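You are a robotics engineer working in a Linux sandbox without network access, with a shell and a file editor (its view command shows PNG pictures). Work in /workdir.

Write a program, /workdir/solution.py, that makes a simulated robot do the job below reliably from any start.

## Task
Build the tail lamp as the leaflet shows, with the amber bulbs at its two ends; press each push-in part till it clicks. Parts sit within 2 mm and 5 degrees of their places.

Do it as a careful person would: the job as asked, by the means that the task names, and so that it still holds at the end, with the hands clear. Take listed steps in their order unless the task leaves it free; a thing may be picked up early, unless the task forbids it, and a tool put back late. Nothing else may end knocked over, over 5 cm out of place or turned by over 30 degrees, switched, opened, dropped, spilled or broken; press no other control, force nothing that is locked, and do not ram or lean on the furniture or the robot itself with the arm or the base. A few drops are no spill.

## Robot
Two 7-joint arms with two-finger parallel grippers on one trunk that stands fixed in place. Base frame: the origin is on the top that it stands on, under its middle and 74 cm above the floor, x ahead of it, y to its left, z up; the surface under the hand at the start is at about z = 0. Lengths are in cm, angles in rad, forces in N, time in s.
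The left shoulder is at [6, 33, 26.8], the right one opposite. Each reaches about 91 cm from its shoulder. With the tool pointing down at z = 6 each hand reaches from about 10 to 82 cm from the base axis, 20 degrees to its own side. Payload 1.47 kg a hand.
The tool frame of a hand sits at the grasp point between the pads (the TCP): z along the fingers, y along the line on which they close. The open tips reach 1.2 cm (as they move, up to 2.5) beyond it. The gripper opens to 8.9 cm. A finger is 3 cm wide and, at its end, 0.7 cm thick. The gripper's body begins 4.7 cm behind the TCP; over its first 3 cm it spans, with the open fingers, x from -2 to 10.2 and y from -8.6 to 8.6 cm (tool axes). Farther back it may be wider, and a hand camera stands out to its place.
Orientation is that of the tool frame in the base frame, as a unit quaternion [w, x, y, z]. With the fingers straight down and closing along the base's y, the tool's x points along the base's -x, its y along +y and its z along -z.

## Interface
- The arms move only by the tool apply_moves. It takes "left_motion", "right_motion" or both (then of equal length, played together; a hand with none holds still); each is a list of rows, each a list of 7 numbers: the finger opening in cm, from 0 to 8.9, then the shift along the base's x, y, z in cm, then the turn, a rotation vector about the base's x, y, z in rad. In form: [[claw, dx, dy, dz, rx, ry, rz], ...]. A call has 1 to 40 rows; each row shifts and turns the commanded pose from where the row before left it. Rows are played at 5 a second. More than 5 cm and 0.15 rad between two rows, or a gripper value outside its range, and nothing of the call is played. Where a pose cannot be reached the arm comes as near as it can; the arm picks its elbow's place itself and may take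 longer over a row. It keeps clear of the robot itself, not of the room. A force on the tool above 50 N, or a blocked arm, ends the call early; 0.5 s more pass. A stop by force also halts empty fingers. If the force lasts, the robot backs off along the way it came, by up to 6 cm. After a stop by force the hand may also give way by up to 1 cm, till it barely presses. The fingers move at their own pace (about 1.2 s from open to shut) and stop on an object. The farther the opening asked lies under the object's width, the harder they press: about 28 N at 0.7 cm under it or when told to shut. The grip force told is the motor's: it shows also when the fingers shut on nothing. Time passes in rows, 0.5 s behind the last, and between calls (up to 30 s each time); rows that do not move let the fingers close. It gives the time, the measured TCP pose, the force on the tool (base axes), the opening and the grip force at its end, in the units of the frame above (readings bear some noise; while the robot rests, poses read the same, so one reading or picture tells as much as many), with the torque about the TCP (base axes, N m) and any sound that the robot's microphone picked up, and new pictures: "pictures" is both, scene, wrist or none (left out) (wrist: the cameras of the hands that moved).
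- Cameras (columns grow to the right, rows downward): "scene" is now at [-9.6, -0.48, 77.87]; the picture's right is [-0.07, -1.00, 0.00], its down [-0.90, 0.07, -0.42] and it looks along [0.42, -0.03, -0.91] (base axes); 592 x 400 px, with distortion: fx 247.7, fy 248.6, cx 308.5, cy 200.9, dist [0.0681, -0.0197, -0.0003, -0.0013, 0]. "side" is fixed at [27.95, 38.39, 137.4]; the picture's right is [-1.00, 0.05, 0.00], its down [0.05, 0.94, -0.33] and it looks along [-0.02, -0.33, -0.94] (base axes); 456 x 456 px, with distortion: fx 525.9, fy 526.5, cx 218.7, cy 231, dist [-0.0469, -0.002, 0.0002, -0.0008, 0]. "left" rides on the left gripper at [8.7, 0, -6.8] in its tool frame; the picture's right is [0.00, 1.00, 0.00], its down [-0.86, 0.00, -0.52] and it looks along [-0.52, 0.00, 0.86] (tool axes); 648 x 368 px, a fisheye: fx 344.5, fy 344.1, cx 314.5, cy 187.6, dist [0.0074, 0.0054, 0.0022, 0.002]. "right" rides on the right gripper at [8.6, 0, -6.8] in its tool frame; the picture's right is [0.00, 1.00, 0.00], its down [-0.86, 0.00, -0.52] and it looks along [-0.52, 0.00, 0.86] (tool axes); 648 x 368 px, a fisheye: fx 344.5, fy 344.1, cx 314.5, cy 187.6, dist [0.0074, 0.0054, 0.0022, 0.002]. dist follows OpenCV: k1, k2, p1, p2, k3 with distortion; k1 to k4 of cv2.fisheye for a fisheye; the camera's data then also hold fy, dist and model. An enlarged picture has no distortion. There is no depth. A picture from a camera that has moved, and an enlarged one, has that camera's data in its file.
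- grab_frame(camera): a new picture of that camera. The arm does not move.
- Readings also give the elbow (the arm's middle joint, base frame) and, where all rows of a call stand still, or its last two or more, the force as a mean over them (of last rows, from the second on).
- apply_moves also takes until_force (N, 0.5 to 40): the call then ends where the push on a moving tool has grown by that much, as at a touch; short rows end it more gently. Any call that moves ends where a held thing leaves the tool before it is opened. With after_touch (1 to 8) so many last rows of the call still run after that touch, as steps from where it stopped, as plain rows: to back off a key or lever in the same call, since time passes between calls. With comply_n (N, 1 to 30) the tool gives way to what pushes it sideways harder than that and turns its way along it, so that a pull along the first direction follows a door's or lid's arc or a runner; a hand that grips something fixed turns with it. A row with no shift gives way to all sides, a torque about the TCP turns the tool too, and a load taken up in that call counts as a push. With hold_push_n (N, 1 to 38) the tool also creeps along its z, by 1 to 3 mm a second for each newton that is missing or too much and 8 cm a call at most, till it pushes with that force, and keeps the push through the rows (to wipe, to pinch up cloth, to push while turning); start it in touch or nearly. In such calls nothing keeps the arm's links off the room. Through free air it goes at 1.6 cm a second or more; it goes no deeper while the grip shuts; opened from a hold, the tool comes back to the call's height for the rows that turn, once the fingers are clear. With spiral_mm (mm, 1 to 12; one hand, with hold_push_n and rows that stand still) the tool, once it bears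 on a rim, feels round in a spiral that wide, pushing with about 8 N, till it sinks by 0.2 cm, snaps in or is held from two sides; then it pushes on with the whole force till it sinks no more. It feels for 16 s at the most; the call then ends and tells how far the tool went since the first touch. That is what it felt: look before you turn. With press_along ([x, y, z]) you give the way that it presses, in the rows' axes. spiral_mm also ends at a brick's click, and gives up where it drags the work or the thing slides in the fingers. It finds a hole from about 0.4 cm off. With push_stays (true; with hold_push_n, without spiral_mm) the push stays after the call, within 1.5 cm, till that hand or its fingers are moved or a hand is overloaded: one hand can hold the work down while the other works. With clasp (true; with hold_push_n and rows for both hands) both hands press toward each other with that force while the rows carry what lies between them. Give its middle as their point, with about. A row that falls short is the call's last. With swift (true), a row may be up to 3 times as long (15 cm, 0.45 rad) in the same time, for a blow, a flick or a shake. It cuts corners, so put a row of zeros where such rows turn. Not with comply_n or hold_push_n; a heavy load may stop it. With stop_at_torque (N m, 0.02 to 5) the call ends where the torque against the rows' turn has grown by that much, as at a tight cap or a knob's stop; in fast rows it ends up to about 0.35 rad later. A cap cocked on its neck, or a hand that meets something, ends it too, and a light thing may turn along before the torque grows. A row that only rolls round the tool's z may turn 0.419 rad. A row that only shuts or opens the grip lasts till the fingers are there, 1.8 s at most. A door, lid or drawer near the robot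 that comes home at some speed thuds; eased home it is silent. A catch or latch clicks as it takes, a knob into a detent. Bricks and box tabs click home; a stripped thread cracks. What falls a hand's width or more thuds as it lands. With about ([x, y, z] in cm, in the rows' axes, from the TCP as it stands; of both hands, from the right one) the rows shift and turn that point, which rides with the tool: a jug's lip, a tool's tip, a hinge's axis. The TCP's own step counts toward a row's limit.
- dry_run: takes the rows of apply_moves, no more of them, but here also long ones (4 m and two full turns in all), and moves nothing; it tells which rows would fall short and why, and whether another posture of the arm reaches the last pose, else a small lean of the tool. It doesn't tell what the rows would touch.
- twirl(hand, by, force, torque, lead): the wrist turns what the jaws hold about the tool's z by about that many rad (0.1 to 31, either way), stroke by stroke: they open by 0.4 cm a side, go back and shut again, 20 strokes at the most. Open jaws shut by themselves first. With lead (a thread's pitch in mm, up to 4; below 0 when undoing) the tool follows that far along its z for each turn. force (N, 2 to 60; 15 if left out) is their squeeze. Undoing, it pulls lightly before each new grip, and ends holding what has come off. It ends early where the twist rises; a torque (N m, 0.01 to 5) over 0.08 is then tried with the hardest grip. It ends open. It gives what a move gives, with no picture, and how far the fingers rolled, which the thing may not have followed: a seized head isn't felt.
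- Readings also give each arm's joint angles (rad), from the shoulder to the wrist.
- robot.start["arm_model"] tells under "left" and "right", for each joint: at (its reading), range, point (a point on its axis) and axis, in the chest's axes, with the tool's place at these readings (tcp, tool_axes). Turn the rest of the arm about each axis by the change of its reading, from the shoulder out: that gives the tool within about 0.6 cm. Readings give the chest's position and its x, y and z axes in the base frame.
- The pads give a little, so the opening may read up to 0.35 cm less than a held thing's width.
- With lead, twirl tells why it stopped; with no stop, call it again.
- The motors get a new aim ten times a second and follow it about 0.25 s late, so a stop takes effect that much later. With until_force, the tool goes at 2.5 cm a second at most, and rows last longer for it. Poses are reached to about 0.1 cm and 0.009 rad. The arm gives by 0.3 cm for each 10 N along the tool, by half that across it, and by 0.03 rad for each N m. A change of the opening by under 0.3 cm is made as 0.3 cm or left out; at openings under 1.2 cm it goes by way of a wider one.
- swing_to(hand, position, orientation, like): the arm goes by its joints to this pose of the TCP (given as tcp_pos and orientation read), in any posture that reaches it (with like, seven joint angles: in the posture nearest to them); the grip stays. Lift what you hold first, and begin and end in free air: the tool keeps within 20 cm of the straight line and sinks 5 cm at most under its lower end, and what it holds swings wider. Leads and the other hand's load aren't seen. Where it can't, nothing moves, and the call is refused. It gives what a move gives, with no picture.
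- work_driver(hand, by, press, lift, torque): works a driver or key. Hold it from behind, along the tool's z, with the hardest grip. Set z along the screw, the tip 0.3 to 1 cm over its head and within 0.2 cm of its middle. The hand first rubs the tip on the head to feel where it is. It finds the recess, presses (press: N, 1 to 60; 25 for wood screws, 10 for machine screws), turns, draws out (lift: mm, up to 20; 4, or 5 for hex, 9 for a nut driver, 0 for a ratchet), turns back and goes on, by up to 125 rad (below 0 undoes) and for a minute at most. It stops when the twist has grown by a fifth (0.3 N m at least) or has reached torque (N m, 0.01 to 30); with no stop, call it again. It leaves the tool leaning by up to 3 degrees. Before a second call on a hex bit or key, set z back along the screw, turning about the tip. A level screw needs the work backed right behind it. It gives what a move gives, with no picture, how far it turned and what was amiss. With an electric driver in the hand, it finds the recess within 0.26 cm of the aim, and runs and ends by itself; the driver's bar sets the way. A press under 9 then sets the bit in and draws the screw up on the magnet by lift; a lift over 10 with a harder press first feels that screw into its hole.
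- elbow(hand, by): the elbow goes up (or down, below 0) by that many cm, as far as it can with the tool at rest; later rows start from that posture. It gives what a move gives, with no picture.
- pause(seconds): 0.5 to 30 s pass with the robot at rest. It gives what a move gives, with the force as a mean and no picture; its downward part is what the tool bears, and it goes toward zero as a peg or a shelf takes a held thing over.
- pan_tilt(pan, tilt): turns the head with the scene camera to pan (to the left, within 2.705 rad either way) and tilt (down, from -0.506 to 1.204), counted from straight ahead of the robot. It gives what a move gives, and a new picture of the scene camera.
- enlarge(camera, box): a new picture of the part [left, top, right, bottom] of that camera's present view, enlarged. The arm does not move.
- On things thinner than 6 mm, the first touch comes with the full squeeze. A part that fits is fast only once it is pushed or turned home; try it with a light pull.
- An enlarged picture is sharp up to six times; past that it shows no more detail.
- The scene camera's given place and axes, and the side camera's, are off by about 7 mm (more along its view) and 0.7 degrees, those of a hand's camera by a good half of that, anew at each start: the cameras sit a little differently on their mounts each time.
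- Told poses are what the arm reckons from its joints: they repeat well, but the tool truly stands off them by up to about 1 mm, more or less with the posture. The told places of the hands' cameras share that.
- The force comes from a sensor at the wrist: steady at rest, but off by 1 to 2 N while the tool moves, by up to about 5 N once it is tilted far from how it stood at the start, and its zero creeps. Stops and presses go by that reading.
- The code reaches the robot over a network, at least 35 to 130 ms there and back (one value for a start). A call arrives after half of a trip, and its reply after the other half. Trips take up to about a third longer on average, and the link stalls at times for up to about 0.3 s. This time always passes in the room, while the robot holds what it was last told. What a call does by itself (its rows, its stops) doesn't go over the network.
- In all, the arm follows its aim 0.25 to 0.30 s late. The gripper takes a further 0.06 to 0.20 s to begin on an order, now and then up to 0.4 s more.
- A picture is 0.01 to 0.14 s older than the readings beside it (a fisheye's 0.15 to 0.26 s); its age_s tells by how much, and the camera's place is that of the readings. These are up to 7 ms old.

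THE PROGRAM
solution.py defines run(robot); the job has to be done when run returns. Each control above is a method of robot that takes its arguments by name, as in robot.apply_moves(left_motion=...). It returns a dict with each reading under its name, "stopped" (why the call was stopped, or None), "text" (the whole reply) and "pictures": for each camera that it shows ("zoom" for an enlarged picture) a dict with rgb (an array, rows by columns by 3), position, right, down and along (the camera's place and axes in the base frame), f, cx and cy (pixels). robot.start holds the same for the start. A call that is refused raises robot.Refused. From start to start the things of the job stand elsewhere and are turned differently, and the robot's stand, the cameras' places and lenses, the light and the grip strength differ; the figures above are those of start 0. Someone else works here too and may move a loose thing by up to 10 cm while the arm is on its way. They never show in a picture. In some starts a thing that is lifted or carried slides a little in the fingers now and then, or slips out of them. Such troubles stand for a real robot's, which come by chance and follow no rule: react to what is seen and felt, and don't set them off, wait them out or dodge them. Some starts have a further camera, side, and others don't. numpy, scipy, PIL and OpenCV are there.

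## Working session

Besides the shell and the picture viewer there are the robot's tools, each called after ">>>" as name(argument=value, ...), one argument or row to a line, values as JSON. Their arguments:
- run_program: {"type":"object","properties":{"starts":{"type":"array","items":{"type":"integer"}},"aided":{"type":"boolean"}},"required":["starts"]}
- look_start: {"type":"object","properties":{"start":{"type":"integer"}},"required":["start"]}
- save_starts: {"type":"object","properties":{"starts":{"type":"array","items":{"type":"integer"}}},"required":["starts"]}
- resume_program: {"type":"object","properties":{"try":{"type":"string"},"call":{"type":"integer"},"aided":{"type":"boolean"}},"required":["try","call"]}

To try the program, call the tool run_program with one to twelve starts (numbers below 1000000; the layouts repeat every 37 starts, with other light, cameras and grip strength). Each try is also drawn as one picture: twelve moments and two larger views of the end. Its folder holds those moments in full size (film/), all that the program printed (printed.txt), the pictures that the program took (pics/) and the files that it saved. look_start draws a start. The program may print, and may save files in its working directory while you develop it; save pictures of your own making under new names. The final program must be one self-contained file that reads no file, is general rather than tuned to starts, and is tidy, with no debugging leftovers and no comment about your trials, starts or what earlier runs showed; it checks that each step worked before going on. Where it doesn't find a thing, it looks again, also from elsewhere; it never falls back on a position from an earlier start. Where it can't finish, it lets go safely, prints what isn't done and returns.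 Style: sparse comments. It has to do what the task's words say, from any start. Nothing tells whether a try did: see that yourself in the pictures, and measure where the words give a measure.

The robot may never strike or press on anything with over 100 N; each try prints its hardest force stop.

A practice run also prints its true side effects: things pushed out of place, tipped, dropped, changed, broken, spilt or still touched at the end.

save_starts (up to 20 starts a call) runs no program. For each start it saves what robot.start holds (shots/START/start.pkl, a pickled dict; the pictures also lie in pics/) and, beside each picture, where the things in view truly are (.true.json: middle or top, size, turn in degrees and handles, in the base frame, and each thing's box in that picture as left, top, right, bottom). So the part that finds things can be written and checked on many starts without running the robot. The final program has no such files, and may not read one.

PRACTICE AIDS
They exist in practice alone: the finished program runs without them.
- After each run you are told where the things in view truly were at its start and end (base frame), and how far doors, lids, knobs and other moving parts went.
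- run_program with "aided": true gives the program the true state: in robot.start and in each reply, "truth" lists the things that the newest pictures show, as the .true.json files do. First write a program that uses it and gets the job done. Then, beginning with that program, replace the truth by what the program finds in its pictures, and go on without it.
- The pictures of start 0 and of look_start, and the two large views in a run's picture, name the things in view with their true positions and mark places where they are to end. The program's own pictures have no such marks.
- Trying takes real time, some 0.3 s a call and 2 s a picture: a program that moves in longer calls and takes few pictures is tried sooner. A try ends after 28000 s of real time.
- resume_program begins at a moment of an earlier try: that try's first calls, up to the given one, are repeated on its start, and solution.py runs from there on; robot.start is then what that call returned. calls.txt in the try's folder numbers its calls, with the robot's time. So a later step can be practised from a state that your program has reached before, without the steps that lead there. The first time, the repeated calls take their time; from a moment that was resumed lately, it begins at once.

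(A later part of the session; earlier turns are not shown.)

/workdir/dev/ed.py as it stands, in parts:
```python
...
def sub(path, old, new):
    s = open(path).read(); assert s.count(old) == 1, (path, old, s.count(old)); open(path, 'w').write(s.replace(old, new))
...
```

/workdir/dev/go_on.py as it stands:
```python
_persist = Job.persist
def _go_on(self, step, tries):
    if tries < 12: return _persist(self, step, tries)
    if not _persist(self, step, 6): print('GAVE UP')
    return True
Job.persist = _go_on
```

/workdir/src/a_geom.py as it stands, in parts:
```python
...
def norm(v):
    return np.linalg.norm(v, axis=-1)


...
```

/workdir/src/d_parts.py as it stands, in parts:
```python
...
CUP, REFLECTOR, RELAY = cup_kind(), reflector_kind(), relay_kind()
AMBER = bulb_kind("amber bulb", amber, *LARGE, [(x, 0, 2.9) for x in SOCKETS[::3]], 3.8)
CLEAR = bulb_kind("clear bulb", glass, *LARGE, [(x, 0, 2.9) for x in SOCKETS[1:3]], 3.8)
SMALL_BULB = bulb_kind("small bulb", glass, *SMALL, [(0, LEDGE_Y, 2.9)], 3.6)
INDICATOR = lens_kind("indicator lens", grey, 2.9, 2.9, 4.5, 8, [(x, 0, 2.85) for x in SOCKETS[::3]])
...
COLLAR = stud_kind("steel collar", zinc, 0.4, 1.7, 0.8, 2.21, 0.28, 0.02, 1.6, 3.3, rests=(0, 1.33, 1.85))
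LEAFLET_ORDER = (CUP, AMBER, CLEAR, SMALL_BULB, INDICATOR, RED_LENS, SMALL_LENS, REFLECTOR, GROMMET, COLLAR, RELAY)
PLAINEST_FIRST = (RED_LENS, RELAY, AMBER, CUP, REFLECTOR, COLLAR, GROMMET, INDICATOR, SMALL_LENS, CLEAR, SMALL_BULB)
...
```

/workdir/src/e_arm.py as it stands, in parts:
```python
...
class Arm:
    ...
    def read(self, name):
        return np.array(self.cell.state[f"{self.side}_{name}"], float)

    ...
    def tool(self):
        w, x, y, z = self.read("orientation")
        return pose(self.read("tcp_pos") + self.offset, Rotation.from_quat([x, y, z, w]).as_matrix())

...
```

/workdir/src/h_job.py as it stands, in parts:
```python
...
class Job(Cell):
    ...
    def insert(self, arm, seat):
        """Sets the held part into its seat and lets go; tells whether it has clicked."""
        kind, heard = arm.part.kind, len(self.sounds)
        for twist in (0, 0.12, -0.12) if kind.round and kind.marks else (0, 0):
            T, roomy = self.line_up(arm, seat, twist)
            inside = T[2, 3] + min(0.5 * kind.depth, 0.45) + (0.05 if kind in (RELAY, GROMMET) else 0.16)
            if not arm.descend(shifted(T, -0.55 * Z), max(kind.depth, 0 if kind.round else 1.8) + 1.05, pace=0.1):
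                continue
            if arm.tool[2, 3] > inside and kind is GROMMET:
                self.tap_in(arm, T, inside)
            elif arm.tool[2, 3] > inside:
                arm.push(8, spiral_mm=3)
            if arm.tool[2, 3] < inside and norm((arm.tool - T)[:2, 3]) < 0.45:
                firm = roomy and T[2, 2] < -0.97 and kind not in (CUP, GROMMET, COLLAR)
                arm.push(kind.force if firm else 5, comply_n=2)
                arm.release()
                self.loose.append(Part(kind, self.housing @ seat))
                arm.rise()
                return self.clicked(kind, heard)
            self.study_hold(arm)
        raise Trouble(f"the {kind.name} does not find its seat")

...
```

```bash
cd /workdir && python - <<'E'
exec(open('dev/ed.py').read())
sub(J,"""            if arm.tool[2, 3] < inside and norm((arm.tool - T)[:2, 3]) < 0.45:
""","""            if arm.tool[2, 3] < inside and (kind not in BULBS or norm((arm.tool - T)[:2, 3]) < 0.45):
""")
sub(R,"""LEAFLET_ORDER = (CUP, AMBER, CLEAR, SMALL_BULB, INDICATOR""","""BULBS = (AMBER, CLEAR, SMALL_BULB)
LEAFLET_ORDER = (CUP, *BULBS, INDICATOR""")
E
cat /tmp/t6.py; ./mk.sh dev dev/go_on.py; cat src/f_plan.py
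```

```text
exec(open('/workdir/dev/chain.py').read())
r,j=bench(pose((29.34,-4.9,0),turn(Z*np.radians(-177))))
upto(j,GROMMET)
trychain(j,lying(GROMMET,13,42.3,1.17,10),GROMMET.seats[0])
trychain(j,lying(GROMMET,24,53,1.17,0),GROMMET.seats[0])
trychain(j,lying(SMALL_BULB,15.5,26.4,TAU/4,8),SMALL_BULB.seats[0])
j.relief[patch_of(np.array([28,20]),np.array([42,45]))[0]]=.9
upto(j,COLLAR)
for k in (0,2,3,4): trychain(j,lying(COLLAR,27.1 if k else 26.7,30,1.33,k),COLLAR.seats[0])
2130 solution.py


# ---------------------------------------------------------------- heights over the table, and grasps that keep clear of them

STEP, CORNER, CELLS = 0.15, np.array([0.0, -69.0]), (900, 500)
PLAN = np.stack(np.meshgrid(np.arange(CELLS[1]), np.arange(CELLS[0])), -1) * STEP + CORNER
TRAY_TOP = 0.9


def cell_of(points):
    return (np.asarray(points)[..., :2] - CORNER) / STEP


def patch_of(low, high):
    (i0, j0), (i1, j1) = np.clip([cell_of(low), cell_of(high) + 2], 0, CELLS[::-1]).astype(int)
    return np.s_[j0:j1, i0:i1], PLAN[j0:j1, i0:i1]


def widened(heights, by):
    return cv2.dilate(heights, cv2.getStructuringElement(cv2.MORPH_ELLIPSE, (2 * round(by / STEP) + 1,) * 2))


def carve(relief, views, middle, half):
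    """Enters the trays and their wooden holders: what no view sees past."""
    patch, flat = patch_of(middle[:2] - half, middle[:2] + half)
    heights, viewers = 0, 0
    for z, top in ((0.75, TRAY_TOP), (1.5, 1.8), (1.9, 2.1), (2.3, 2.5), (2.7, 2.9)):
        solid, count = np.ones(flat.shape[:2]), 0
        for view in views:
            pixels = view.project(np.dstack([flat, np.full(flat.shape[:2], z)]))
            image = 1 - view.map(green) if top == TRAY_TOP else np.maximum(view.map(wood), ramp(view.map(light), 4.0, 3.7))
            seen = view.sees(pixels)
            solid, count = np.minimum(solid, np.where(seen, sample(image, pixels), 1)), count + seen
        solid = cv2.morphologyEx(((solid > 0.5) & (count > 1)).astype(np.uint8), cv2.MORPH_OPEN, np.ones((3, 3)))
        heights, viewers = np.maximum(heights, top * solid), count if top == TRAY_TOP else viewers
    relief[patch] = np.where(viewers > 2, heights, np.maximum(relief[patch], heights))


def stamp(heights, things):
    for shape, T in things:
        for solid in shape.solids:
            corners, planes = move(T, solid.corners), solid.planes @ inv(T)
            patch, flat = patch_of(corners.min(0), corners.max(0))
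            up = planes[:, 2] > -1e-3
            levels = -(flat @ planes[:, :2].T + planes[:, 3]) / np.where(up, np.maximum(planes[:, 2], 1e-3), planes[:, 2])
            top, bottom = levels[..., up].min(-1), levels[..., ~up].max(-1)
            heights[patch] = np.maximum(heights[patch], np.where(top >= bottom, top, 0))
    return heights


def finger_points(opening):
    edge = [(0.4, 0), (1.1, 0), (1.45, 0.15), (1.6, 0.5), (1.6, 1.2), (1.6, 2), (1.6, 3)]
    points = [(x, y, back) for x, back in edge for y in (0, 0.7)] + [(0.8, 1.25, back) for back in (0.7, 1.5, 2.4)]
    points += [(1.9, 0.3, 3.1), (1.9, 1.3, 3.1), (1.9, 2.2, 3.1), (0.5, 2.2, 3.1), (1.9, 3, 4.2), (0.5, 3, 4.2)]
    return np.array([(sx * x, sy * (opening / 2 + y), fingertip(opening) - back) for x, y, back in points for sx in (-1, 1) for sy in (-1, 1)])


PALM = BALLS[LINK == 3]
PALM = (PALM[:, None, 1:4] + PALM[:, None, 5:] * unit(np.mgrid[-1:2, -1:2, -1:2].reshape(3, -1).T)).reshape(-1, 3)


def way_out(tools):
    """The steepest way up along the pads."""
    up, across = uphill(tools[..., :3, 3]), tools[..., :3, 1]
    return unit(up - across * (up * across).sum(-1, keepdims=True))


def clear_of_robot(tools, opening):
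    fingers = [(0, s * (opening / 2 + out), fingertip(opening) - back, 1.0) for s in (-1, 1) for out, back in ((-0.2, 0.9), (0.05, 1.9))]
    hand = np.vstack([fingers, GUARD[GUARD[:, 0] == 3, 1:]])
    return gap_to_robot(placed(tools, hand[:, :3]), hand[:, 3]).min(1) > 0.3


def placed(tools, points):
    return points @ tools[:, :3, :3].transpose(0, 2, 1) + tools[:, None, :3, 3]


class Terrain:
    def __init__(self, heights):
        self.heights = heights
        self.near, self.wide, self.far = (widened(heights, by) for by in (0.15, 0.45, 1.2))

    def cost(self, tools, *openings):
        """For each tool pose and the way to it: nothing where the hand is well clear, a little where it is close, infinite where it touches."""
        flat, cost = tools.reshape(-1, 4, 4), np.full(tools.shape[:-2], np.inf)
        left = np.flatnonzero((flat[:, 2, 2] < -0.33) & (np.abs(flat[:, 2, 1]) < 0.65))
        fingers = np.vstack([finger_points(opening) for opening in openings])
        ends = fingers[fingers[:, 2] > fingers[:, 2].max() - 0.6]
        for points, heights, need in ((ends[::3], self.near, 0.14), (fingers, self.near, 0.14), (PALM, self.far, 0.5)):
            left = left[self.gap(flat[left], points, heights) > need]
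        for back in (0, 1.2, 2.6):
            backed = poses(flat[left, :3, :3], flat[left, :3, 3] + back * way_out(flat[left]))
            left = left[(self.gap(backed, ends, self.near) > 0.14) & clear_of_robot(backed, max(openings))]
        cost.flat[left] = 0.5 * ramp(self.gap(flat[left], fingers, self.wide), 0.35, 0) + 1.5 * flat[left, 2, 1] ** 2
        return cost

    @staticmethod
    def gap(tools, points, heights):
        places = placed(tools, points)
        return (places[..., 2] - sample(heights, cell_of(places))).min(1)

    def space(self, room):
        """For each cell, how far the table is bare all round it."""
        x, y = np.moveaxis(PLAN, -1, 0)
        bare = (self.heights < 0.1) & (x > 1) & (x < room.back - 3) & (y > room.right + 3) & (y < room.left - 2)
        return cv2.distanceTransform(bare.astype(np.uint8), cv2.DIST_L2, 5) * STEP

    def spots(self, room, side, near, need, count):
        """Middles of open stretches of the table that this arm reaches well."""
        space = self.space(room)
        radius = norm(PLAN - SHOULDER[side][:2])
        liking = np.minimum(space, need + 2) - 0.06 * norm(PLAN - near[:2]) - 0.4 * np.maximum(np.abs(radius - 40) - 14, 0)
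        liking -= 3 * np.maximum(need - space, 0) + 0.3 * np.maximum(np.abs(PLAN[..., 0] - 36) - 12, 0)
        found = []
        for _ in range(count):
            k = np.unravel_index(liking.argmax(), liking.shape)
            found.append(np.r_[PLAN[k], 0])
            liking[norm(PLAN - PLAN[k]) < 7] = -np.inf
        return found


def poses(R, position=(0, 0, 0)):
    T = np.zeros(R.shape[:-2] + (4, 4))
    T[..., :3, :3], T[..., :3, 3], T[..., 3, 3] = R, position, 1
    return T


def about_z(n, start=0.0):
    return poses(spin(2, start + np.arange(n) * TAU / n))


def depth_in_pad(points, tip):
    corner = np.stack([np.abs(points[..., 0]) - 1.0, points[..., 2] - tip + 0.5], -1)
    return 0.5 - norm(np.maximum(corner, 0)) - np.minimum(corner.max(-1), 0)


def hold_depth(part, opening):
    """How far the pads reach over the part that they hold."""
    kind = part.kind
    half = np.zeros(2) if kind.round else kind.half
    body = np.array(list(product(*np.linspace(np.r_[-half, kind.low], np.r_[half, kind.top], 9).T)))
    return depth_in_pad(move(part.pose, body), fingertip(opening)).max()


def grasps(part, pitches):
    """For each pair of faces: their turns about the part's axis, their distance, and poses of the tool on them, the firmest first."""
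    kind = part.kind
    by_stem = kind.stem and tilt(part.pose) > 2.6
    half, low, top = kind.stem if by_stem else (kind.half, kind.low, kind.top)
    if kind.round:
        faces = [(about_z(24, np.arctan2(part.pose[2, 1], part.pose[2, 0])), 2 * half[0], 0.0)]
    else:
        faces = [(about_z(2, k * TAU / 4), 2 * half[1 - k], half[k]) for k in (0, 1) if half[1 - k] < 3.8]
    for turns, width, across in faces:
        depths = (0.3, 0.4, 0.5, 0.6, 0.72, 0.85, 1.0, 1.15, 1.3, 1.5) if kind.round else (1.0, 1.4, 1.8, 2.2, 2.8, 3.4)
        depths = [depth for depth in depths if by_stem or depth >= kind.bite]
        pitch, depth, aside = (a.ravel() for a in np.meshgrid(pitches, depths, np.arange(-1.6, 1.7, 0.2)))
        long, tip = (top - low) / 2, fingertip(width)
        beyond = depth - long * np.abs(np.cos(pitch)) - across * np.abs(np.sin(pitch))
        R = DOWN @ spin(1, pitch)
        origin = Z * (low + long) - np.einsum("nij,nj->ni", R, np.c_[aside, 0 * aside, tip - beyond])
        face = np.array([(x, 0, z) for x in np.unique(np.linspace(-across, across, 15)) for z in np.linspace(low, top, 15)])
        firm = ramp(depth_in_pad((face - origin[:, None]) @ R, tip), 0, 0.3).mean(1) * 2 * long * max(across, 1)
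        if by_stem:
            head = Z * top + np.outer(np.linspace(-1, 1, 15), X * kind.half[0])
            firm *= depth_in_pad((head - origin[:, None]) @ R, tip).max(1) < 0
        cost = 0.6 / (firm + 0.1) + 0.25 * aside ** 2 + 1.5 * np.minimum(wrap(pitch - kind.pitch) ** 2, 1)
        order = np.argsort(cost)
        order = order[firm[order] > 0.12]
        yield turns, width, poses(R[order], origin[order]), cost[order]


def resting(kind, spot, slope):
    """Poses in which the part lies on the spot at that slope, its y level."""
    found = []
    for R in [turn(Y * s) for s in {slope, -slope}]:
        corners = (kind.shape.corners - kind.shape.middle) @ R.T
        found.append(pose(spot - Z * corners[:, 2].min()) @ about_z(12) @ pose(-R @ kind.shape.middle, R))
    return np.concatenate(found)


class Planner:
    """Chooses tool poses for one arm that are clear of the terrain and within its reach."""

    def __init__(self, arm, terrain):
        self.arm, self.terrain, self.known = arm, terrain, {}

    def reach(self, T):
        key = (*np.round(T[:3, 3]), *np.round(T[:3, :3].ravel(), 2))
            errors = [difference(T, other) for other in self.arm.shunned]
            shunned = sum(np.exp(-(norm(e[:3]) / 2.5) ** 2 - (norm(e[3:]) / 0.5) ** 2) for e in errors)
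            over = self.arm.above(shifted(T, 2.5 * way_out(T)), 1.0)
            self.known[key] = 0.08 * self.arm.posture(over, T, margin=0.6)[1] + 1.5 * shunned

    def place(self, tools, width, extra=0.0):
        """The cost and the number of the best of these tool poses, or None."""
        costs, best = self.terrain.cost(tools, width, width + 0.6) + extra, (np.inf, None)
        for k in np.argsort(costs):
            if costs[k] >= best[0]:
                break
            best = min(best, (costs[k] + self.reach(tools[k]), k), key=lambda b: b[0])
        return best if np.isfinite(best[0]) else None

    def carry(self, part, ends, pitches, keyed=False):
        """A grasp that serves where the part lies and at one of the ends: the tool's pose in the part's frame, the width, the end."""
        plans = []
        for turns, width, styles, costs in grasps(part, pitches):
            goals = ends @ turns if keyed else ends
            for first in range(0, len(styles), 60):
                chunk = styles[first:first + 60]
                picks = (part.pose @ turns)[:, None] @ chunk
                taking = self.terrain.cost(picks, width, width + 0.7) + 0.8 * np.arccos(np.clip(-picks[..., 2, 2], -1, 1)) ** 2
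                usable = np.flatnonzero(np.isfinite(taking).any(0))
                puts = goals[:, None] @ chunk[usable]
                putting = self.terrain.cost(puts, width, width + 0.6)
                total = taking[:, usable, None].transpose(1, 0, 2) + putting.T[:, None] + costs[first + usable, None, None]
                if keyed:
                    total[:, np.subtract.outer(*[np.arange(len(turns))] * 2) % (len(turns) // 2) > 0] = np.inf
                plan, finite = (np.inf,), np.argwhere(np.isfinite(total))
                for s, a, b in finite[np.argsort(total[np.isfinite(total)])]:
                    if total[s, a, b] + 0.2 >= plan[0]:
                        break
                    cost = total[s, a, b] + self.reach(picks[a, usable[s]])
                    if cost < plan[0] and cost + self.reach(puts[b, s]) < plan[0]:
                        plan = (cost + self.reach(puts[b, s]), turns[a] @ chunk[usable[s]], width, goals[b] @ inv(turns[a]))
                if len(plan) > 1:
                    plans.append(plan)
                if plans and min(p[0] for p in plans) < costs[min(first + 60, len(costs) - 1)] + 1.2:
                    break
        return min(plans, key=lambda p: p[0], default=None)

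    def direct(self, part, seat):
        """A grasp with which the part goes straight to its seat: all the way in if that can be, else far enough to be let go."""
        kind, plans = part.kind, []
        ends = seat if kind.marks else seat @ about_z(24)
        slant = min(kind.slant + 10 * max(part.tries - 3, 0), 50)
        for short, penalty in ((-0.2, 0), (0.25 * kind.depth, 0.6)):
            plan = self.carry(part, pose(Z * short) @ ends, np.radians(np.arange(-slant, slant + 1, 10)), bool(kind.marks))
            if plan:
                plans.append((plan[0] + penalty, *plan[1:]))
        return min(plans, key=lambda p: p[0], default=None)

    def shove(self, part, start):
        """Where the shut fingers can be set beside a part, on the terrain that has it, and the step that pushes it into the open."""
        corners, space = move(part.pose, part.kind.shape.corners), self.terrain.space(self.arm.cell.room)
        choices = []
        for way in ring(1, 0, n=24):
            ahead = corners + np.linspace(1, 3, 5)[:, None, None] * way
            gain = np.diff(sample(space, cell_of([part.middle, part.middle + 3 * way])))[0]
            if gain < 0.4 or (sample(self.terrain.heights, cell_of(ahead)) > ahead[..., 2] + 0.2).any():
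                continue
            behind = part.middle * (1, 1, 0) + way * (((corners - part.middle) @ way).min() - 1.6)
            for side, lean in product((1, -1), [0 * Z, *ring(0.35, 0, n=8), *ring(0.62, 0, n=8)]):
                R = turn(lean) @ np.c_[np.cross(side * way, Z), side * way, Z] @ DOWN
                tips = finger_points(0) @ R.T
                lowest = np.r_[tips[tips[:, 2] < tips[:, 2].min() + 0.35, :2].mean(0), tips[:, 2].min()]
                choices += [(pose(behind + Z * z - lowest, R), 4.6 * way, z + norm(lean) - gain)
                            for z in (0.35, TRAY_TOP + 0.25) if z < part.top - 0.2]
        if choices:
            tools, pushes, costs = map(np.array, zip(*choices))
            costs += sum(self.terrain.cost(poses(tools[:, :3, :3], tools[:, :3, 3] + share * pushes), 0) for share in (0.3, 0.65, 1))
            plan = self.place(tools, 0, costs + start.cost(tools, 0) + 3)
            return plan and (plan[0], tools[plan[1]], pushes[plan[1]])

    def viewpoints(self, target, distance, count, aim=Z, slant=0.0):
        """Postures from which the hand's camera has the target in the direction aim, from as many sides as may be."""
        arm, choices = self.arm, []
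        inward = unit(min((place - target for place in SHOULDER.values()), key=norm) * (1, 1, 0))
        for lean, bearing in ((0, 0), (0.3, 0), (-0.3, 0), (0.55, 0), (0.4, 1.3), (0.4, -1.3)):
            for R in about_z(12):
                camera = turn(turn(Z * bearing) @ np.cross(inward, Z) * lean) @ R[:3, :3] @ DOWN @ turn(Y * -slant) @ CAMERA[:3, :3]
                way = camera @ aim
                if way[2] < -0.35:
                    T = pose(target - distance * way, camera) @ inv(CAMERA)
                    T = shifted(T, way / way[2] * (arm.above(T, 0.4)[2, 3] - T[2, 3]))
                    sight = target - np.outer(np.linspace(2, 14, 25), way)
                    blind = (sample(self.terrain.heights, cell_of(sight)) > sight[:, 2]).any()
                    choices.append([T, way, 0.3 * abs(lean) + 0.4 * blind, None])
        enough = 1.9 * np.arcsin(np.sin(0.54 + slant) * np.sin(np.pi / max(count, 3)))
        chosen = []
        while choices and len(chosen) < count:
            apart = [min([enough] + [np.arccos(min(c[1] @ d[1], 1)) for d in chosen]) - c[2] for c in choices]
            turned = [0 if chosen else 0.05 * norm(rotvec(c[0][:3, :3] @ arm.tool[:3, :3].T)) for c in choices]
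            choice = choices.pop(int(np.argmax(np.subtract(apart, turned))))
            if choice[3] is not None:
                chosen.append(choice)
                continue
            choice[3], cost = arm.posture(choice[0], margin=0.5)
            if choice[3] is not None and arm.gaps(choice[3], True).min() > 0.2:
                choice[2] += 0.03 * cost
                choices.append(choice)
        return sorted((c[3] for c in chosen), key=lambda q: q[6] * -np.sign(arm.joints[6]))
```

>>> run_program(
  starts=[113,114,115,116,117,120,123,128,129,130,91,93],
)

```text
start 113: the program ran to its end; ended at 1785 s after 930 calls; force stops 0; side effects: none; picture: runs/027_start113/film.png
truly, at the start (base frame, cm): tail lamp housing middle [35.5, -0.9, 1.9], turned 78.0 degrees; reflector cup middle [41.5, 41.8, 1.8], turned 50.0 degrees; reflector cup middle [52.5, 43.0, 1.4], turned 68.0 degrees; reflector cup middle [50.1, 21.2, 1.8], turned -15.0 degrees; reflector cup middle [52.9, 34.0, 1.4], turned 123.0 degrees; steel collar middle [37.6, 25.9, 2.0], turned 138.0 degrees; steel collar middle [38.9, 19.5, 1.1], turned -86.0 degrees; amber bulb middle [33.8, 28.7, 3.0], turned -90.0 degrees; clear bulb middle [32.5, 41.7, 2.8], turned 20.0 degrees; clear bulb middle [33.8, 33.7, 3.0], turned -90.0 degrees; amber bulb middle [24.4, 22.8, 2.8], turned -3.0 degrees; small plate bulb middle [40.8, 23.7, 2.3], turned -90.0 degrees; red lens middle [47.3, -27.3, 3.2], turned -90.0 degrees; indicator lens middle [36.5, -24.1, 3.2], turned -19.0 degrees; indicator lens middle [39.8, -37.0, 3.2], turned -98.0 degrees; small plate lens middle [49.8, -43.1, 2.2], turned 89.0 degrees
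truly, at the end (base frame, cm): tail lamp housing middle [35.5, -0.9, 1.9], turned 78.0 degrees; reflector cup middle [36.0, 1.8, 3.7], turned -89.0 degrees; reflector cup middle [37.5, 8.2, 3.7], turned 63.0 degrees; reflector cup middle [33.6, -10.0, 3.7], turned 38.0 degrees; reflector cup middle [34.9, -3.6, 3.7], turned 26.0 degrees; steel collar middle [32.5, -14.9, 2.7], turned 100.0 degrees; steel collar middle [38.5, 13.1, 2.7], turned 139.0 degrees; amber bulb middle [33.5, -10.0, 4.8], turned -102.0 degrees; clear bulb middle [36.0, 1.8, 4.8], turned -102.0 degrees; clear bulb middle [34.9, -3.6, 4.8], turned -101.0 degrees; amber bulb middle [37.4, 8.2, 4.8], turned 78.0 degrees; small plate bulb middle [40.6, -2.0, 4.1], turned -102.0 degrees; red lens middle [35.5, -0.9, 5.1], turned -102.0 degrees; indicator lens middle [37.4, 8.2, 5.1], turned -102.0 degrees; indicator lens middle [33.5, -10.0, 5.1], turned -102.0 degrees; small plate lens middle [40.6, -2.0, 4.4], turned -102.0 degrees
872 calls 174 pics 1778s cpu 166s 223MB | 426:fingers missed small lens. 722:relay slipped out. 776:relay slipped out. 872:The tail lamp is built.

start 114: the program ran to its end; ended at 1946 s after 1003 calls; force stops 0; side effects: none; picture: runs/027_start114/film.png
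truly, at the start (base frame, cm): tail lamp housing middle [40.5, -6.0, 1.9], turned -82.0 degrees; reflector cup middle [52.8, 38.2, 1.4], turned -173.0 degrees; reflector cup middle [53.1, 28.6, 1.5], turned -48.0 degrees; reflector cup middle [39.1, 35.1, 1.8], turned 56.0 degrees; reflector cup middle [41.2, 26.1, 1.8], turned -90.0 degrees; steel collar middle [50.5, 16.8, 2.0], turned 54.0 degrees; steel collar middle [51.6, 20.7, 2.0], turned -124.0 degrees; amber bulb middle [31.6, 25.4, 2.8], turned -1.0 degrees; clear bulb middle [32.5, 34.8, 2.8], turned -22.0 degrees; clear bulb middle [34.2, 28.6, 3.0], turned -90.0 degrees; amber bulb middle [34.4, 11.8, 1.0], turned -1.0 degrees; small plate bulb middle [43.9, 19.5, 2.1], turned -59.0 degrees; red lens middle [52.9, -34.7, 3.0], turned 128.0 degrees; indicator lens middle [38.6, -29.6, 3.2], turned -90.0 degrees; indicator lens middle [42.0, -38.0, 3.2], turned -4.0 degrees; small plate lens middle [51.0, -45.5, 2.5], turned -108.0 degrees
truly, at the end (base frame, cm): tail lamp housing middle [40.5, -6.0, 1.9], turned -82.0 degrees; reflector cup middle [40.9, -8.6, 3.7], turned -127.0 degrees; reflector cup middle [41.8, -15.2, 3.7], turned -7.0 degrees; reflector cup middle [39.2, 3.2, 3.7], turned -6.0 degrees; reflector cup middle [40.2, -3.2, 3.7], turned -157.0 degrees; steel collar middle [42.5, -20.1, 2.7], turned -126.0 degrees; steel collar middle [38.5, 8.2, 2.7], turned 131.0 degrees; amber bulb middle [30.2, 19.3, 1.9], turned -151.0 degrees; clear bulb middle [40.1, -3.2, 4.8], turned 97.0 degrees; clear bulb middle [40.9, -8.7, 4.8], turned 98.0 degrees; amber bulb middle [39.2, 3.3, 4.8], turned -83.0 degrees; small plate bulb middle [35.3, -6.7, 4.1], turned -83.0 degrees; red lens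 middle [40.5, -6.0, 5.1], turned -82.0 degrees; indicator lens middle [39.2, 3.3, 5.1], turned 98.0 degrees; indicator lens middle [41.8, -15.2, 5.1], turned -82.0 degrees; small plate lens middle [35.3, -6.7, 4.4], turned 98.0 degrees
924 calls 177 pics 1937s cpu 221s 230MB | 210:fingers missed amber bulb. 258:arm did not get where it should. 261:Putting a part down: arm did not get where it should. 324:fingers find no way to amber bulb. 342:fingers find no way to amber bulb. 360:fingers find no way to amber bulb. 369:GAVE UP 683:grommet cannot be fitted as it is held. 924:The tail lamp is built.

start 115: the program ran to its end; ended at 1682 s after 877 calls; force stops 0; side effects: none; picture: runs/027_start115/film.png
truly, at the start (base frame, cm): tail lamp housing middle [33.5, -4.1, 1.9], turned 178.0 degrees; reflector cup middle [51.6, 34.8, 1.8], turned -164.0 degrees; reflector cup middle [46.9, 19.4, 1.5], turned -9.0 degrees; reflector cup middle [40.8, 38.2, 1.8], turned -90.0 degrees; reflector cup middle [40.8, 31.2, 1.8], turned -90.0 degrees; steel collar middle [39.3, 19.7, 1.0], turned -142.0 degrees; steel collar middle [52.3, 20.4, 1.1], turned 16.0 degrees; amber bulb middle [20.1, 27.8, 1.0], turned 110.0 degrees; clear bulb middle [34.4, 43.2, 1.9], turned 63.0 degrees; clear bulb middle [33.8, 33.7, 3.0], turned -90.0 degrees; amber bulb middle [32.1, 24.5, 2.8], turned -162.0 degrees; small plate bulb middle [40.8, 23.7, 2.3], turned -90.0 degrees; red lens middle [50.1, -29.9, 3.2], turned -66.0 degrees; indicator lens middle [35.3, -31.5, 3.2], turned -18.0 degrees; indicator lens middle [36.5, -41.4, 3.2], turned -48.0 degrees; small plate lens middle [50.9, -40.7, 2.5], turned 103.0 degrees
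truly, at the end (base frame, cm): tail lamp housing middle [33.5, -4.1, 1.9], turned 178.0 degrees; reflector cup middle [42.8, -4.5, 3.7], turned 93.0 degrees; reflector cup middle [36.2, -4.2, 3.7], turned -44.0 degrees; reflector cup middle [24.2, -3.8, 3.7], turned -40.0 degrees; reflector cup middle [30.7, -4.0, 3.7], turned 174.0 degrees; steel collar middle [47.8, -4.6, 2.7], turned -61.0 degrees; steel collar middle [19.1, -3.6, 2.7], turned -152.0 degrees; amber bulb middle [24.2, -3.8, 4.8], turned 179.0 degrees; clear bulb middle [36.2, -4.2, 4.8], turned -2.0 degrees; clear bulb middle [30.7, -4.0, 4.8], turned 177.0 degrees; amber bulb middle [42.8, -4.5, 4.8], turned 176.0 degrees; small plate bulb middle [33.7, 1.2, 4.1], turned 178.0 degrees; red lens middle [33.5, -4.1, 5.1], turned -2.0 degrees; indicator lens middle [24.2, -3.8, 5.1], turned 178.0 degrees; indicator lens middle [42.8, -4.5, 5.1], turned -2.0 degrees; small plate lens middle [33.7, 1.2, 4.4], turned 178.0 degrees
818 calls 159 pics 1664s cpu 133s 223MB | 272:fingers missed amber bulb. 608:hand met something on its way down. 818:The tail lamp is built.

start 116: the program ran to its end; ended at 1472 s after 776 calls; force stops 0; side effects: none; picture: runs/027_start116/film.png
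truly, at the start (base frame, cm): tail lamp housing middle [32.0, 5.7, 1.9], turned 27.0 degrees; reflector cup middle [49.0, 42.7, 1.8], turned -89.0 degrees; reflector cup middle [52.0, 34.8, 1.8], turned 62.0 degrees; reflector cup middle [42.1, 42.6, 1.8], turned -89.0 degrees; reflector cup middle [42.2, 35.6, 1.8], turned -89.0 degrees; steel collar middle [44.6, 29.0, 2.0], turned 171.0 degrees; steel collar middle [33.0, 25.0, 2.0], turned -12.0 degrees; amber bulb middle [35.3, 32.9, 3.0], turned -89.0 degrees; clear bulb middle [34.7, 45.9, 2.8], turned -41.0 degrees; clear bulb middle [35.2, 37.9, 3.0], turned -89.0 degrees; amber bulb middle [22.3, 30.7, 1.0], turned 96.0 degrees; small plate bulb middle [37.4, 29.4, 2.1], turned 28.0 degrees; red lens middle [49.9, -23.7, 3.2], turned -90.0 degrees; indicator lens middle [25.4, -37.6, 2.8], turned 149.0 degrees; indicator lens middle [41.2, -29.8, 3.2], turned -90.0 degrees; small plate lens middle [41.2, -36.6, 2.5], turned 46.0 degrees
truly, at the end (base frame, cm): tail lamp housing middle [32.0, 5.7, 1.9], turned 27.0 degrees; reflector cup middle [40.3, 9.9, 3.7], turned -62.0 degrees; reflector cup middle [23.7, 1.4, 3.7], turned -15.0 degrees; reflector cup middle [34.5, 7.0, 3.7], turned 108.0 degrees; reflector cup middle [29.6, 4.5, 3.7], turned 120.0 degrees; steel collar middle [19.2, -0.8, 2.7], turned -6.0 degrees; steel collar middle [44.8, 12.2, 2.7], turned -153.0 degrees; amber bulb middle [23.7, 1.5, 4.8], turned -152.0 degrees; clear bulb middle [34.5, 7.0, 4.8], turned 27.0 degrees; clear bulb middle [29.6, 4.5, 4.8], turned -153.0 degrees; amber bulb middle [40.3, 10.0, 4.8], turned -153.0 degrees; small plate bulb middle [34.4, 1.0, 4.1], turned 28.0 degrees; red lens middle [32.0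, 5.7, 5.1], turned -153.0 degrees; indicator lens middle [23.7, 1.5, 5.1], turned -153.0 degrees; indicator lens middle [40.3, 10.0, 5.1], turned -153.0 degrees; small plate lens middle [34.4, 1.0, 4.4], turned 27.0 degrees
723 calls 138 pics 1466s cpu 111s 205MB | 723:The tail lamp is built.

start 117: the program ran to its end; ended at 1626 s after 832 calls; force stops 0; side effects: none; picture: runs/027_start117/film.png
truly, at the start (base frame, cm): tail lamp housing middle [30.7, 8.4, 1.9], turned 9.0 degrees; reflector cup middle [47.7, 44.8, 1.5], turned -39.0 degrees; reflector cup middle [42.8, 36.2, 1.8], turned -90.0 degrees; reflector cup middle [35.2, 46.2, 1.8], turned 170.0 degrees; reflector cup middle [34.6, 32.1, 1.8], turned -89.0 degrees; steel collar middle [22.5, 25.5, 2.0], turned 98.0 degrees; steel collar middle [26.7, 25.6, 2.0], turned -113.0 degrees; amber bulb middle [25.9, 33.2, 2.8], turned 96.0 degrees; clear bulb middle [28.0, 47.8, 1.9], turned -158.0 degrees; clear bulb middle [26.1, 37.1, 2.8], turned 44.0 degrees; amber bulb middle [40.9, 18.9, 1.0], turned 102.0 degrees; small plate bulb middle [43.4, 26.8, 2.1], turned 129.0 degrees; red lens middle [44.0, -27.5, 3.2], turned 71.0 degrees; indicator lens middle [34.8, -19.2, 3.2], turned -113.0 degrees; indicator lens middle [31.3, -27.3, 3.2], turned -113.0 degrees; small plate lens middle [27.1, -33.6, 2.5], turned -146.0 degrees
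truly, at the end (base frame, cm): tail lamp housing middle [30.7, 8.4, 1.9], turned 9.0 degrees; reflector cup middle [33.4, 8.7, 3.7], turned 168.0 degrees; reflector cup middle [39.8, 9.8, 3.7], turned -68.0 degrees; reflector cup middle [27.9, 7.9, 3.7], turned -30.0 degrees; reflector cup middle [21.5, 6.9, 3.7], turned 129.0 degrees; steel collar middle [16.5, 6.1, 2.7], turned -24.0 degrees; steel collar middle [44.8, 10.6, 2.7], turned -76.0 degrees; amber bulb middle [21.5, 6.9, 4.8], turned 8.0 degrees; clear bulb middle [33.4, 8.8, 4.8], turned -171.0 degrees; clear bulb middle [27.9, 7.9, 4.8], turned 9.0 degrees; amber bulb middle [39.8, 9.8, 4.8], turned 8.0 degrees; small plate bulb middle [31.5, 3.1, 4.1], turned 7.0 degrees; red lens middle [30.7, 8.4, 5.1], turned 9.0 degrees; indicator lens middle [39.8, 9.8, 5.1], turned -171.0 degrees; indicator lens middle [21.5, 6.9, 5.1], turned -171.0 degrees; small plate lens middle [31.5, 3.1, 4.4], turned -171.0 degrees
776 calls 149 pics 1621s cpu 132s 230MB | 67:fingers met something beside reflector cup. 776:The tail lamp is built.

start 120: the program ran to its end; ended at 1432 s after 754 calls; force stops 0; side effects: none; picture: runs/027_start120/film.png
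truly, at the start (base frame, cm): tail lamp housing middle [34.5, 4.0, 1.9], turned -89.0 degrees; reflector cup middle [45.8, 26.1, 1.8], turned 52.0 degrees; reflector cup middle [43.8, 33.4, 1.8], turned 3.0 degrees; reflector cup middle [34.9, 48.3, 1.4], turned 163.0 degrees; reflector cup middle [35.8, 36.2, 1.8], turned -90.0 degrees; steel collar middle [19.9, 24.7, 1.0], turned 7.0 degrees; steel collar middle [33.8, 31.5, 2.0], turned 19.0 degrees; amber bulb middle [26.6, 34.1, 2.8], turned -174.0 degrees; clear bulb middle [32.5, 42.4, 2.8], turned 147.0 degrees; clear bulb middle [25.8, 39.4, 2.8], turned -171.0 degrees; amber bulb middle [25.6, 28.9, 2.8], turned -50.0 degrees; small plate bulb middle [38.7, 24.4, 1.2], turned 29.0 degrees; red lens middle [47.4, -24.9, 3.0], turned 85.0 degrees; indicator lens middle [33.6, -19.6, 3.2], turned -93.0 degrees; indicator lens middle [19.6, -17.9, 3.2], turned -3.0 degrees; small plate lens middle [32.4, -36.3, 2.5], turned 10.0 degrees
truly, at the end (base frame, cm): tail lamp housing middle [34.5, 4.0, 1.9], turned -89.0 degrees; reflector cup middle [34.5, 1.2, 3.7], turned -74.0 degrees; reflector cup middle [34.3, 13.3, 3.7], turned 172.0 degrees; reflector cup middle [34.5, 6.8, 3.7], turned -17.0 degrees; reflector cup middle [34.7, -5.3, 3.7], turned -76.0 degrees; steel collar middle [34.1, 18.3, 2.7], turned 179.0 degrees; steel collar middle [34.9, -10.3, 2.7], turned -137.0 degrees; amber bulb middle [34.3, 13.3, 4.8], turned -90.0 degrees; clear bulb middle [34.4, 6.8, 4.8], turned -89.0 degrees; clear bulb middle [34.6, 1.3, 4.8], turned -87.0 degrees; amber bulb middle [34.7, -5.3, 4.8], turned 91.0 degrees; small plate bulb middle [29.2, 3.9, 4.1], turned -89.0 degrees; red lens middle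 [34.5, 4.0, 5.1], turned -89.0 degrees; indicator lens middle [34.7, -5.3, 5.1], turned 91.0 degrees; indicator lens middle [34.3, 13.3, 5.1], turned -89.0 degrees; small plate lens middle [29.2, 3.9, 4.4], turned 92.0 degrees
706 calls 139 pics 1504s cpu 107s 210MB | 706:The tail lamp is built.

start 123: the program ran to its end; ended at 1949 s after 1027 calls; force stops 1, the hardest at 50 N; side effects: none; picture: runs/027_start123/film.png
truly, at the start (base frame, cm): tail lamp housing middle [32.6, 0.2, 1.9], turned -83.0 degrees; reflector cup middle [47.8, 38.2, 1.8], turned -90.0 degrees; reflector cup middle [47.8, 31.2, 1.8], turned -90.0 degrees; reflector cup middle [39.4, 41.7, 1.8], turned 86.0 degrees; reflector cup middle [47.5, 24.0, 1.8], turned 127.0 degrees; steel collar middle [37.3, 32.8, 2.0], turned 172.0 degrees; steel collar middle [37.0, 27.2, 2.0], turned 12.0 degrees; amber bulb middle [33.8, 28.7, 3.0], turned -90.0 degrees; clear bulb middle [31.8, 43.0, 1.9], turned 107.0 degrees; clear bulb middle [30.9, 34.5, 2.8], turned -103.0 degrees; amber bulb middle [25.3, 23.9, 2.8], turned 148.0 degrees; small plate bulb middle [40.8, 23.7, 2.3], turned -90.0 degrees; red lens middle [52.2, -31.3, 3.2], turned 67.0 degrees; indicator lens middle [40.2, -24.2, 3.2], turned -89.0 degrees; indicator lens middle [40.2, -39.2, 3.2], turned -139.0 degrees; small plate lens middle [51.6, -42.6, 2.2], turned 90.0 degrees
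truly, at the end (base frame, cm): tail lamp housing middle [32.6, 0.2, 1.9], turned -83.0 degrees; reflector cup middle [33.0, -2.5, 3.7], turned 169.0 degrees; reflector cup middle [33.7, -9.0, 3.7], turned 112.0 degrees; reflector cup middle [31.4, 9.5, 3.7], turned -87.0 degrees; reflector cup middle [32.3, 2.9, 3.7], turned -131.0 degrees; steel collar middle [30.9, 14.5, 2.1], turned 19.0 degrees; steel collar middle [34.3, -14.0, 2.7], turned -29.0 degrees; amber bulb middle [31.4, 9.4, 4.8], turned -83.0 degrees; clear bulb middle [32.2, 2.9, 4.8], turned 96.0 degrees; clear bulb middle [32.9, -2.5, 4.8], turned 97.0 degrees; amber bulb middle [33.7, -9.0, 4.8], turned -82.0 degrees; small plate bulb middle [27.3, -0.4, 4.1], turned 97.0 degrees; red lens middle [32.7, 0.3, 5.4], turned -83.0 degrees; indicator lens middle [33.7, -9.0, 5.1], turned -83.0 degrees; indicator lens middle [31.4, 9.4, 5.1], turned -83.0 degrees; small plate lens middle [27.3, -0.4, 4.4], turned -83.0 degrees
963 calls 204 pics 1892s cpu 160s 227MB | 566:fingers missed grommet. 609:grommet is not where it was. 630:grommet is not where it was. 651:grommet is not where it was. 672:grommet is not where it was. 684:GAVE UP 693:grommet is not where it was. 763:steel collar does not find its seat. 819:fingers find no way to steel collar. 843:GAVE UP 924:relay does not find its seat. 963:The tail lamp is built.

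start 128: the program ran to its end; ended at 1481 s after 775 calls; force stops 0; side effects: none; picture: runs/027_start128/film.png
truly, at the start (base frame, cm): tail lamp housing middle [35.0, 7.1, 1.9], turned 174.0 degrees; reflector cup middle [51.2, 28.7, 1.8], turned -33.0 degrees; reflector cup middle [27.4, 24.0, 1.4], turned -16.0 degrees; reflector cup middle [47.6, 46.2, 1.8], turned 105.0 degrees; reflector cup middle [40.8, 36.2, 1.8], turned -90.0 degrees; steel collar middle [52.6, 38.0, 1.1], turned 6.0 degrees; steel collar middle [35.8, 24.1, 0.6], turned 6.0 degrees; amber bulb middle [33.8, 33.7, 3.0], turned -90.0 degrees; clear bulb middle [33.8, 43.7, 3.0], turned -90.0 degrees; clear bulb middle [36.9, 38.6, 1.9], turned 88.0 degrees; amber bulb middle [26.5, 30.3, 2.8], turned -27.0 degrees; small plate bulb middle [37.0, 28.7, 2.1], turned 106.0 degrees; red lens middle [47.8, -19.0, 3.2], turned -100.0 degrees; indicator lens middle [37.6, -15.3, 3.2], turned -132.0 degrees; indicator lens middle [23.5, -28.3, 2.9], turned -175.0 degrees; small plate lens middle [45.1, -27.6, 2.5], turned -179.0 degrees
truly, at the end (base frame, cm): tail lamp housing middle [35.0, 7.1, 1.9], turned 174.0 degrees; reflector cup middle [37.8, 6.8, 3.7], turned -39.0 degrees; reflector cup middle [32.3, 7.4, 3.7], turned 67.0 degrees; reflector cup middle [44.3, 6.2, 3.7], turned 3.0 degrees; reflector cup middle [25.7, 8.0, 3.7], turned -57.0 degrees; steel collar middle [49.3, 5.6, 2.7], turned 152.0 degrees; steel collar middle [20.8, 8.5, 2.7], turned -146.0 degrees; amber bulb middle [44.3, 6.2, 4.8], turned 173.0 degrees; clear bulb middle [37.8, 6.8, 4.8], turned -5.0 degrees; clear bulb middle [32.3, 7.4, 4.8], turned -5.0 degrees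; amber bulb middle [25.8, 8.0, 4.8], turned -7.0 degrees; small plate bulb middle [35.6, 12.4, 4.1], turned 171.0 degrees; red lens middle [35.0, 7.1, 5.1], turned -6.0 degrees; indicator lens middle [25.8, 8.0, 5.1], turned -6.0 degrees; indicator lens middle [44.3, 6.2, 5.1], turned -6.0 degrees; small plate lens middle [35.6, 12.4, 4.4], turned 174.0 degrees
720 calls 140 pics 1531s cpu 108s 204MB | 720:The tail lamp is built.

start 129: the program ran to its end; ended at 1535 s after 794 calls; force stops 0; side effects: none; picture: runs/027_start129/film.png
truly, at the start (base frame, cm): tail lamp housing middle [35.5, 2.2, 1.9], turned -88.0 degrees; reflector cup middle [47.8, 38.2, 1.8], turned -90.0 degrees; reflector cup middle [49.7, 25.7, 1.8], turned 114.0 degrees; reflector cup middle [40.8, 38.2, 1.8], turned -90.0 degrees; reflector cup middle [40.8, 31.2, 1.8], turned -90.0 degrees; steel collar middle [35.4, 31.3, 2.0], turned 165.0 degrees; steel collar middle [47.4, 33.2, 2.0], turned -169.0 degrees; amber bulb middle [24.5, 26.8, 2.8], turned 15.0 degrees; clear bulb middle [35.2, 41.6, 2.8], turned 158.0 degrees; clear bulb middle [35.7, 37.3, 2.8], turned 23.0 degrees; amber bulb middle [31.7, 21.8, 2.8], turned -114.0 degrees; small plate bulb middle [38.9, 25.0, 2.1], turned 89.0 degrees; red lens middle [52.6, -34.5, 3.1], turned -140.0 degrees; indicator lens middle [38.1, -23.6, 3.2], turned 19.0 degrees; indicator lens middle [39.1, -32.2, 3.2], turned -97.0 degrees; small plate lens middle [22.1, -24.1, 1.3], turned -67.0 degrees
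truly, at the end (base frame, cm): tail lamp housing middle [35.5, 2.2, 1.9], turned -88.0 degrees; reflector cup middle [35.4, 4.9, 3.7], turned -140.0 degrees; reflector cup middle [35.2, 11.4, 3.7], turned 38.0 degrees; reflector cup middle [36.0, -7.1, 3.7], turned -7.0 degrees; reflector cup middle [35.7, -0.6, 3.7], turned 125.0 degrees; steel collar middle [36.1, -12.2, 2.7], turned 120.0 degrees; steel collar middle [35.0, 16.5, 2.7], turned -177.0 degrees; amber bulb middle [35.9, -7.1, 4.8], turned -88.0 degrees; clear bulb middle [35.7, -0.6, 4.8], turned 92.0 degrees; clear bulb middle [35.4, 4.9, 4.8], turned -88.0 degrees; amber bulb middle [35.2, 11.5, 4.8], turned 93.0 degrees; small plate bulb middle [30.2, 1.9, 4.1], turned -87.0 degrees; red lens middle [35.5, 2.2, 5.1], turned 92.0 degrees; indicator lens middle [35.9, -7.1, 5.1], turned 92.0 degrees; indicator lens middle [35.2, 11.5, 5.1], turned 92.0 degrees; small plate lens middle [30.2, 1.9, 4.4], turned 93.0 degrees
740 calls 141 pics 1527s cpu 137s 228MB | 740:The tail lamp is built.

start 130: the program ran to its end; ended at 1779 s after 1002 calls; force stops 0; side effects: none; picture: runs/027_start130/film.png
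truly, at the start (base frame, cm): tail lamp housing middle [33.9, 0.7, 1.9], turned 162.0 degrees; reflector cup middle [47.0, 21.8, 1.8], turned 156.0 degrees; reflector cup middle [52.7, 39.2, 1.5], turned 73.0 degrees; reflector cup middle [38.4, 43.1, 1.5], turned 103.0 degrees; reflector cup middle [40.8, 31.2, 1.8], turned -90.0 degrees; steel collar middle [30.8, 31.3, 2.0], turned -2.0 degrees; steel collar middle [25.4, 28.3, 1.5], turned 82.0 degrees; amber bulb middle [33.8, 28.7, 3.0], turned -90.0 degrees; clear bulb middle [30.7, 37.4, 2.8], turned 135.0 degrees; clear bulb middle [33.8, 33.7, 3.0], turned -90.0 degrees; amber bulb middle [36.8, 22.5, 2.8], turned -34.0 degrees; small plate bulb middle [46.3, 27.0, 2.1], turned -8.0 degrees; red lens middle [48.4, -27.1, 3.2], turned -97.0 degrees; indicator lens middle [38.3, -22.2, 3.2], turned 153.0 degrees; indicator lens middle [39.0, -32.1, 3.2], turned -97.0 degrees; small plate lens middle [46.8, -41.0, 2.5], turned -106.0 degrees
truly, at the end (base frame, cm): tail lamp housing middle [33.9, 0.7, 1.9], turned 162.0 degrees; reflector cup middle [42.8, -2.1, 3.7], turned 132.0 degrees; reflector cup middle [25.1, 3.5, 3.7], turned 57.0 degrees; reflector cup middle [36.6, -0.1, 3.7], turned 114.0 degrees; reflector cup middle [31.3, 1.5, 3.7], turned 113.0 degrees; steel collar middle [20.3, 5.0, 2.7], turned -140.0 degrees; steel collar middle [47.5, -3.7, 2.7], turned 1.0 degrees; amber bulb middle [42.8, -2.1, 4.8], turned 163.0 degrees; clear bulb middle [30.9, 33.6, 1.9], turned -22.0 degrees; clear bulb middle [36.5, -0.1, 4.8], turned -19.0 degrees; amber bulb middle [25.0, 3.5, 4.8], turned -18.0 degrees; small plate bulb middle [35.5, 5.8, 4.1], turned 163.0 degrees; red lens middle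 [33.9, 0.7, 5.1], turned 162.0 degrees; indicator lens middle [42.8, -2.1, 5.1], turned 163.0 degrees; indicator lens middle [25.0, 3.5, 5.1], turned -18.0 degrees; small plate lens middle [35.5, 5.8, 4.4], turned 162.0 degrees
925 calls 179 pics 1848s cpu 178s 249MB | 296:steel collar is not where it was. 366:fingers find no way to clear bulb. 366:GAVE UP 466:red lens is not seen in fingers. 738:grommet does not find its seat. 925:The tail lamp is built.

start 91: the program ran to its end; ended at 1597 s after 798 calls; force stops 0; side effects: none; picture: runs/027_start91/film.png
truly, at the start (base frame, cm): tail lamp housing middle [35.0, 7.1, 1.9], turned 174.0 degrees; reflector cup middle [51.2, 28.7, 1.8], turned -33.0 degrees; reflector cup middle [27.4, 24.0, 1.4], turned -16.0 degrees; reflector cup middle [47.6, 46.2, 1.8], turned 105.0 degrees; reflector cup middle [40.8, 36.2, 1.8], turned -90.0 degrees; steel collar middle [52.6, 38.0, 1.1], turned 6.0 degrees; steel collar middle [35.8, 24.1, 0.6], turned 6.0 degrees; amber bulb middle [33.8, 33.7, 3.0], turned -90.0 degrees; clear bulb middle [33.8, 43.7, 3.0], turned -90.0 degrees; clear bulb middle [36.9, 38.6, 1.9], turned 88.0 degrees; amber bulb middle [26.5, 30.3, 2.8], turned -27.0 degrees; small plate bulb middle [37.0, 28.7, 2.1], turned 106.0 degrees; red lens middle [47.8, -19.0, 3.2], turned -100.0 degrees; indicator lens middle [37.6, -15.3, 3.2], turned -132.0 degrees; indicator lens middle [23.5, -28.3, 2.9], turned -175.0 degrees; small plate lens middle [45.1, -27.6, 2.5], turned -179.0 degrees
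truly, at the end (base frame, cm): tail lamp housing middle [35.0, 7.1, 1.9], turned 174.0 degrees; reflector cup middle [37.7, 6.8, 3.7], turned 84.0 degrees; reflector cup middle [32.3, 7.3, 3.7], turned 67.0 degrees; reflector cup middle [44.3, 6.1, 3.7], turned -175.0 degrees; reflector cup middle [25.8, 8.0, 3.7], turned 108.0 degrees; steel collar middle [49.2, 5.6, 2.7], turned -85.0 degrees; steel collar middle [20.8, 8.6, 2.7], turned 51.0 degrees; amber bulb middle [44.3, 6.2, 4.8], turned -6.0 degrees; clear bulb middle [37.8, 6.8, 4.8], turned 174.0 degrees; clear bulb middle [32.3, 7.4, 4.8], turned 174.0 degrees; amber bulb middle [25.8, 8.0, 4.8], turned -7.0 degrees; small plate bulb middle [35.6, 12.4, 4.1], turned -4.0 degrees; red lens middle [35.0, 7.1, 5.1], turned -6.0 degrees; indicator lens middle [25.8, 8.0, 5.1], turned -6.0 degrees; indicator lens middle [44.3, 6.2, 5.1], turned -6.0 degrees; small plate lens middle [35.6, 12.4, 4.4], turned -6.0 degrees
746 calls 144 pics 1584s cpu 114s 208MB | 746:The tail lamp is built.

start 93: the program ran to its end; ended at 1610 s after 834 calls; force stops 0; side effects: none; picture: runs/027_start93/film.png
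truly, at the start (base frame, cm): tail lamp housing middle [33.9, 0.7, 1.9], turned 162.0 degrees; reflector cup middle [47.0, 21.8, 1.8], turned 156.0 degrees; reflector cup middle [52.7, 39.2, 1.5], turned 73.0 degrees; reflector cup middle [38.4, 43.1, 1.5], turned 103.0 degrees; reflector cup middle [40.8, 31.2, 1.8], turned -90.0 degrees; steel collar middle [30.8, 31.3, 2.0], turned -2.0 degrees; steel collar middle [25.4, 28.3, 1.5], turned 82.0 degrees; amber bulb middle [33.8, 28.7, 3.0], turned -90.0 degrees; clear bulb middle [30.7, 37.4, 2.8], turned 135.0 degrees; clear bulb middle [33.8, 33.7, 3.0], turned -90.0 degrees; amber bulb middle [36.8, 22.5, 2.8], turned -34.0 degrees; small plate bulb middle [46.3, 27.0, 2.1], turned -8.0 degrees; red lens middle [48.4, -27.1, 3.2], turned -97.0 degrees; indicator lens middle [38.3, -22.2, 3.2], turned 153.0 degrees; indicator lens middle [39.0, -32.1, 3.2], turned -97.0 degrees; small plate lens middle [46.8, -41.0, 2.5], turned -106.0 degrees
truly, at the end (base frame, cm): tail lamp housing middle [33.9, 0.7, 1.9], turned 162.0 degrees; reflector cup middle [31.3, 1.5, 3.7], turned -32.0 degrees; reflector cup middle [25.1, 3.5, 3.7], turned 55.0 degrees; reflector cup middle [36.6, -0.2, 3.7], turned 174.0 degrees; reflector cup middle [42.8, -2.1, 3.7], turned 67.0 degrees; steel collar middle [47.6, -3.6, 2.7], turned -20.0 degrees; steel collar middle [20.3, 5.0, 2.7], turned 107.0 degrees; amber bulb middle [42.8, -2.1, 4.8], turned -18.0 degrees; clear bulb middle [31.3, 1.5, 4.8], turned -17.0 degrees; clear bulb middle [36.5, -0.1, 4.8], turned -18.0 degrees; amber bulb middle [25.0, 3.5, 4.8], turned 165.0 degrees; small plate bulb middle [35.5, 5.8, 4.1], turned -16.0 degrees; red lens middle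 [33.9, 0.7, 5.1], turned -18.0 degrees; indicator lens middle [42.8, -2.1, 5.1], turned 162.0 degrees; indicator lens middle [25.0, 3.5, 5.1], turned -17.0 degrees; small plate lens middle [35.5, 5.8, 4.4], turned 163.0 degrees
777 calls 146 pics 1584s cpu 117s 205MB | 534:grommet cannot be fitted as it is held. 739:relay cannot be fitted as it is held. 777:The tail lamp is built.
```

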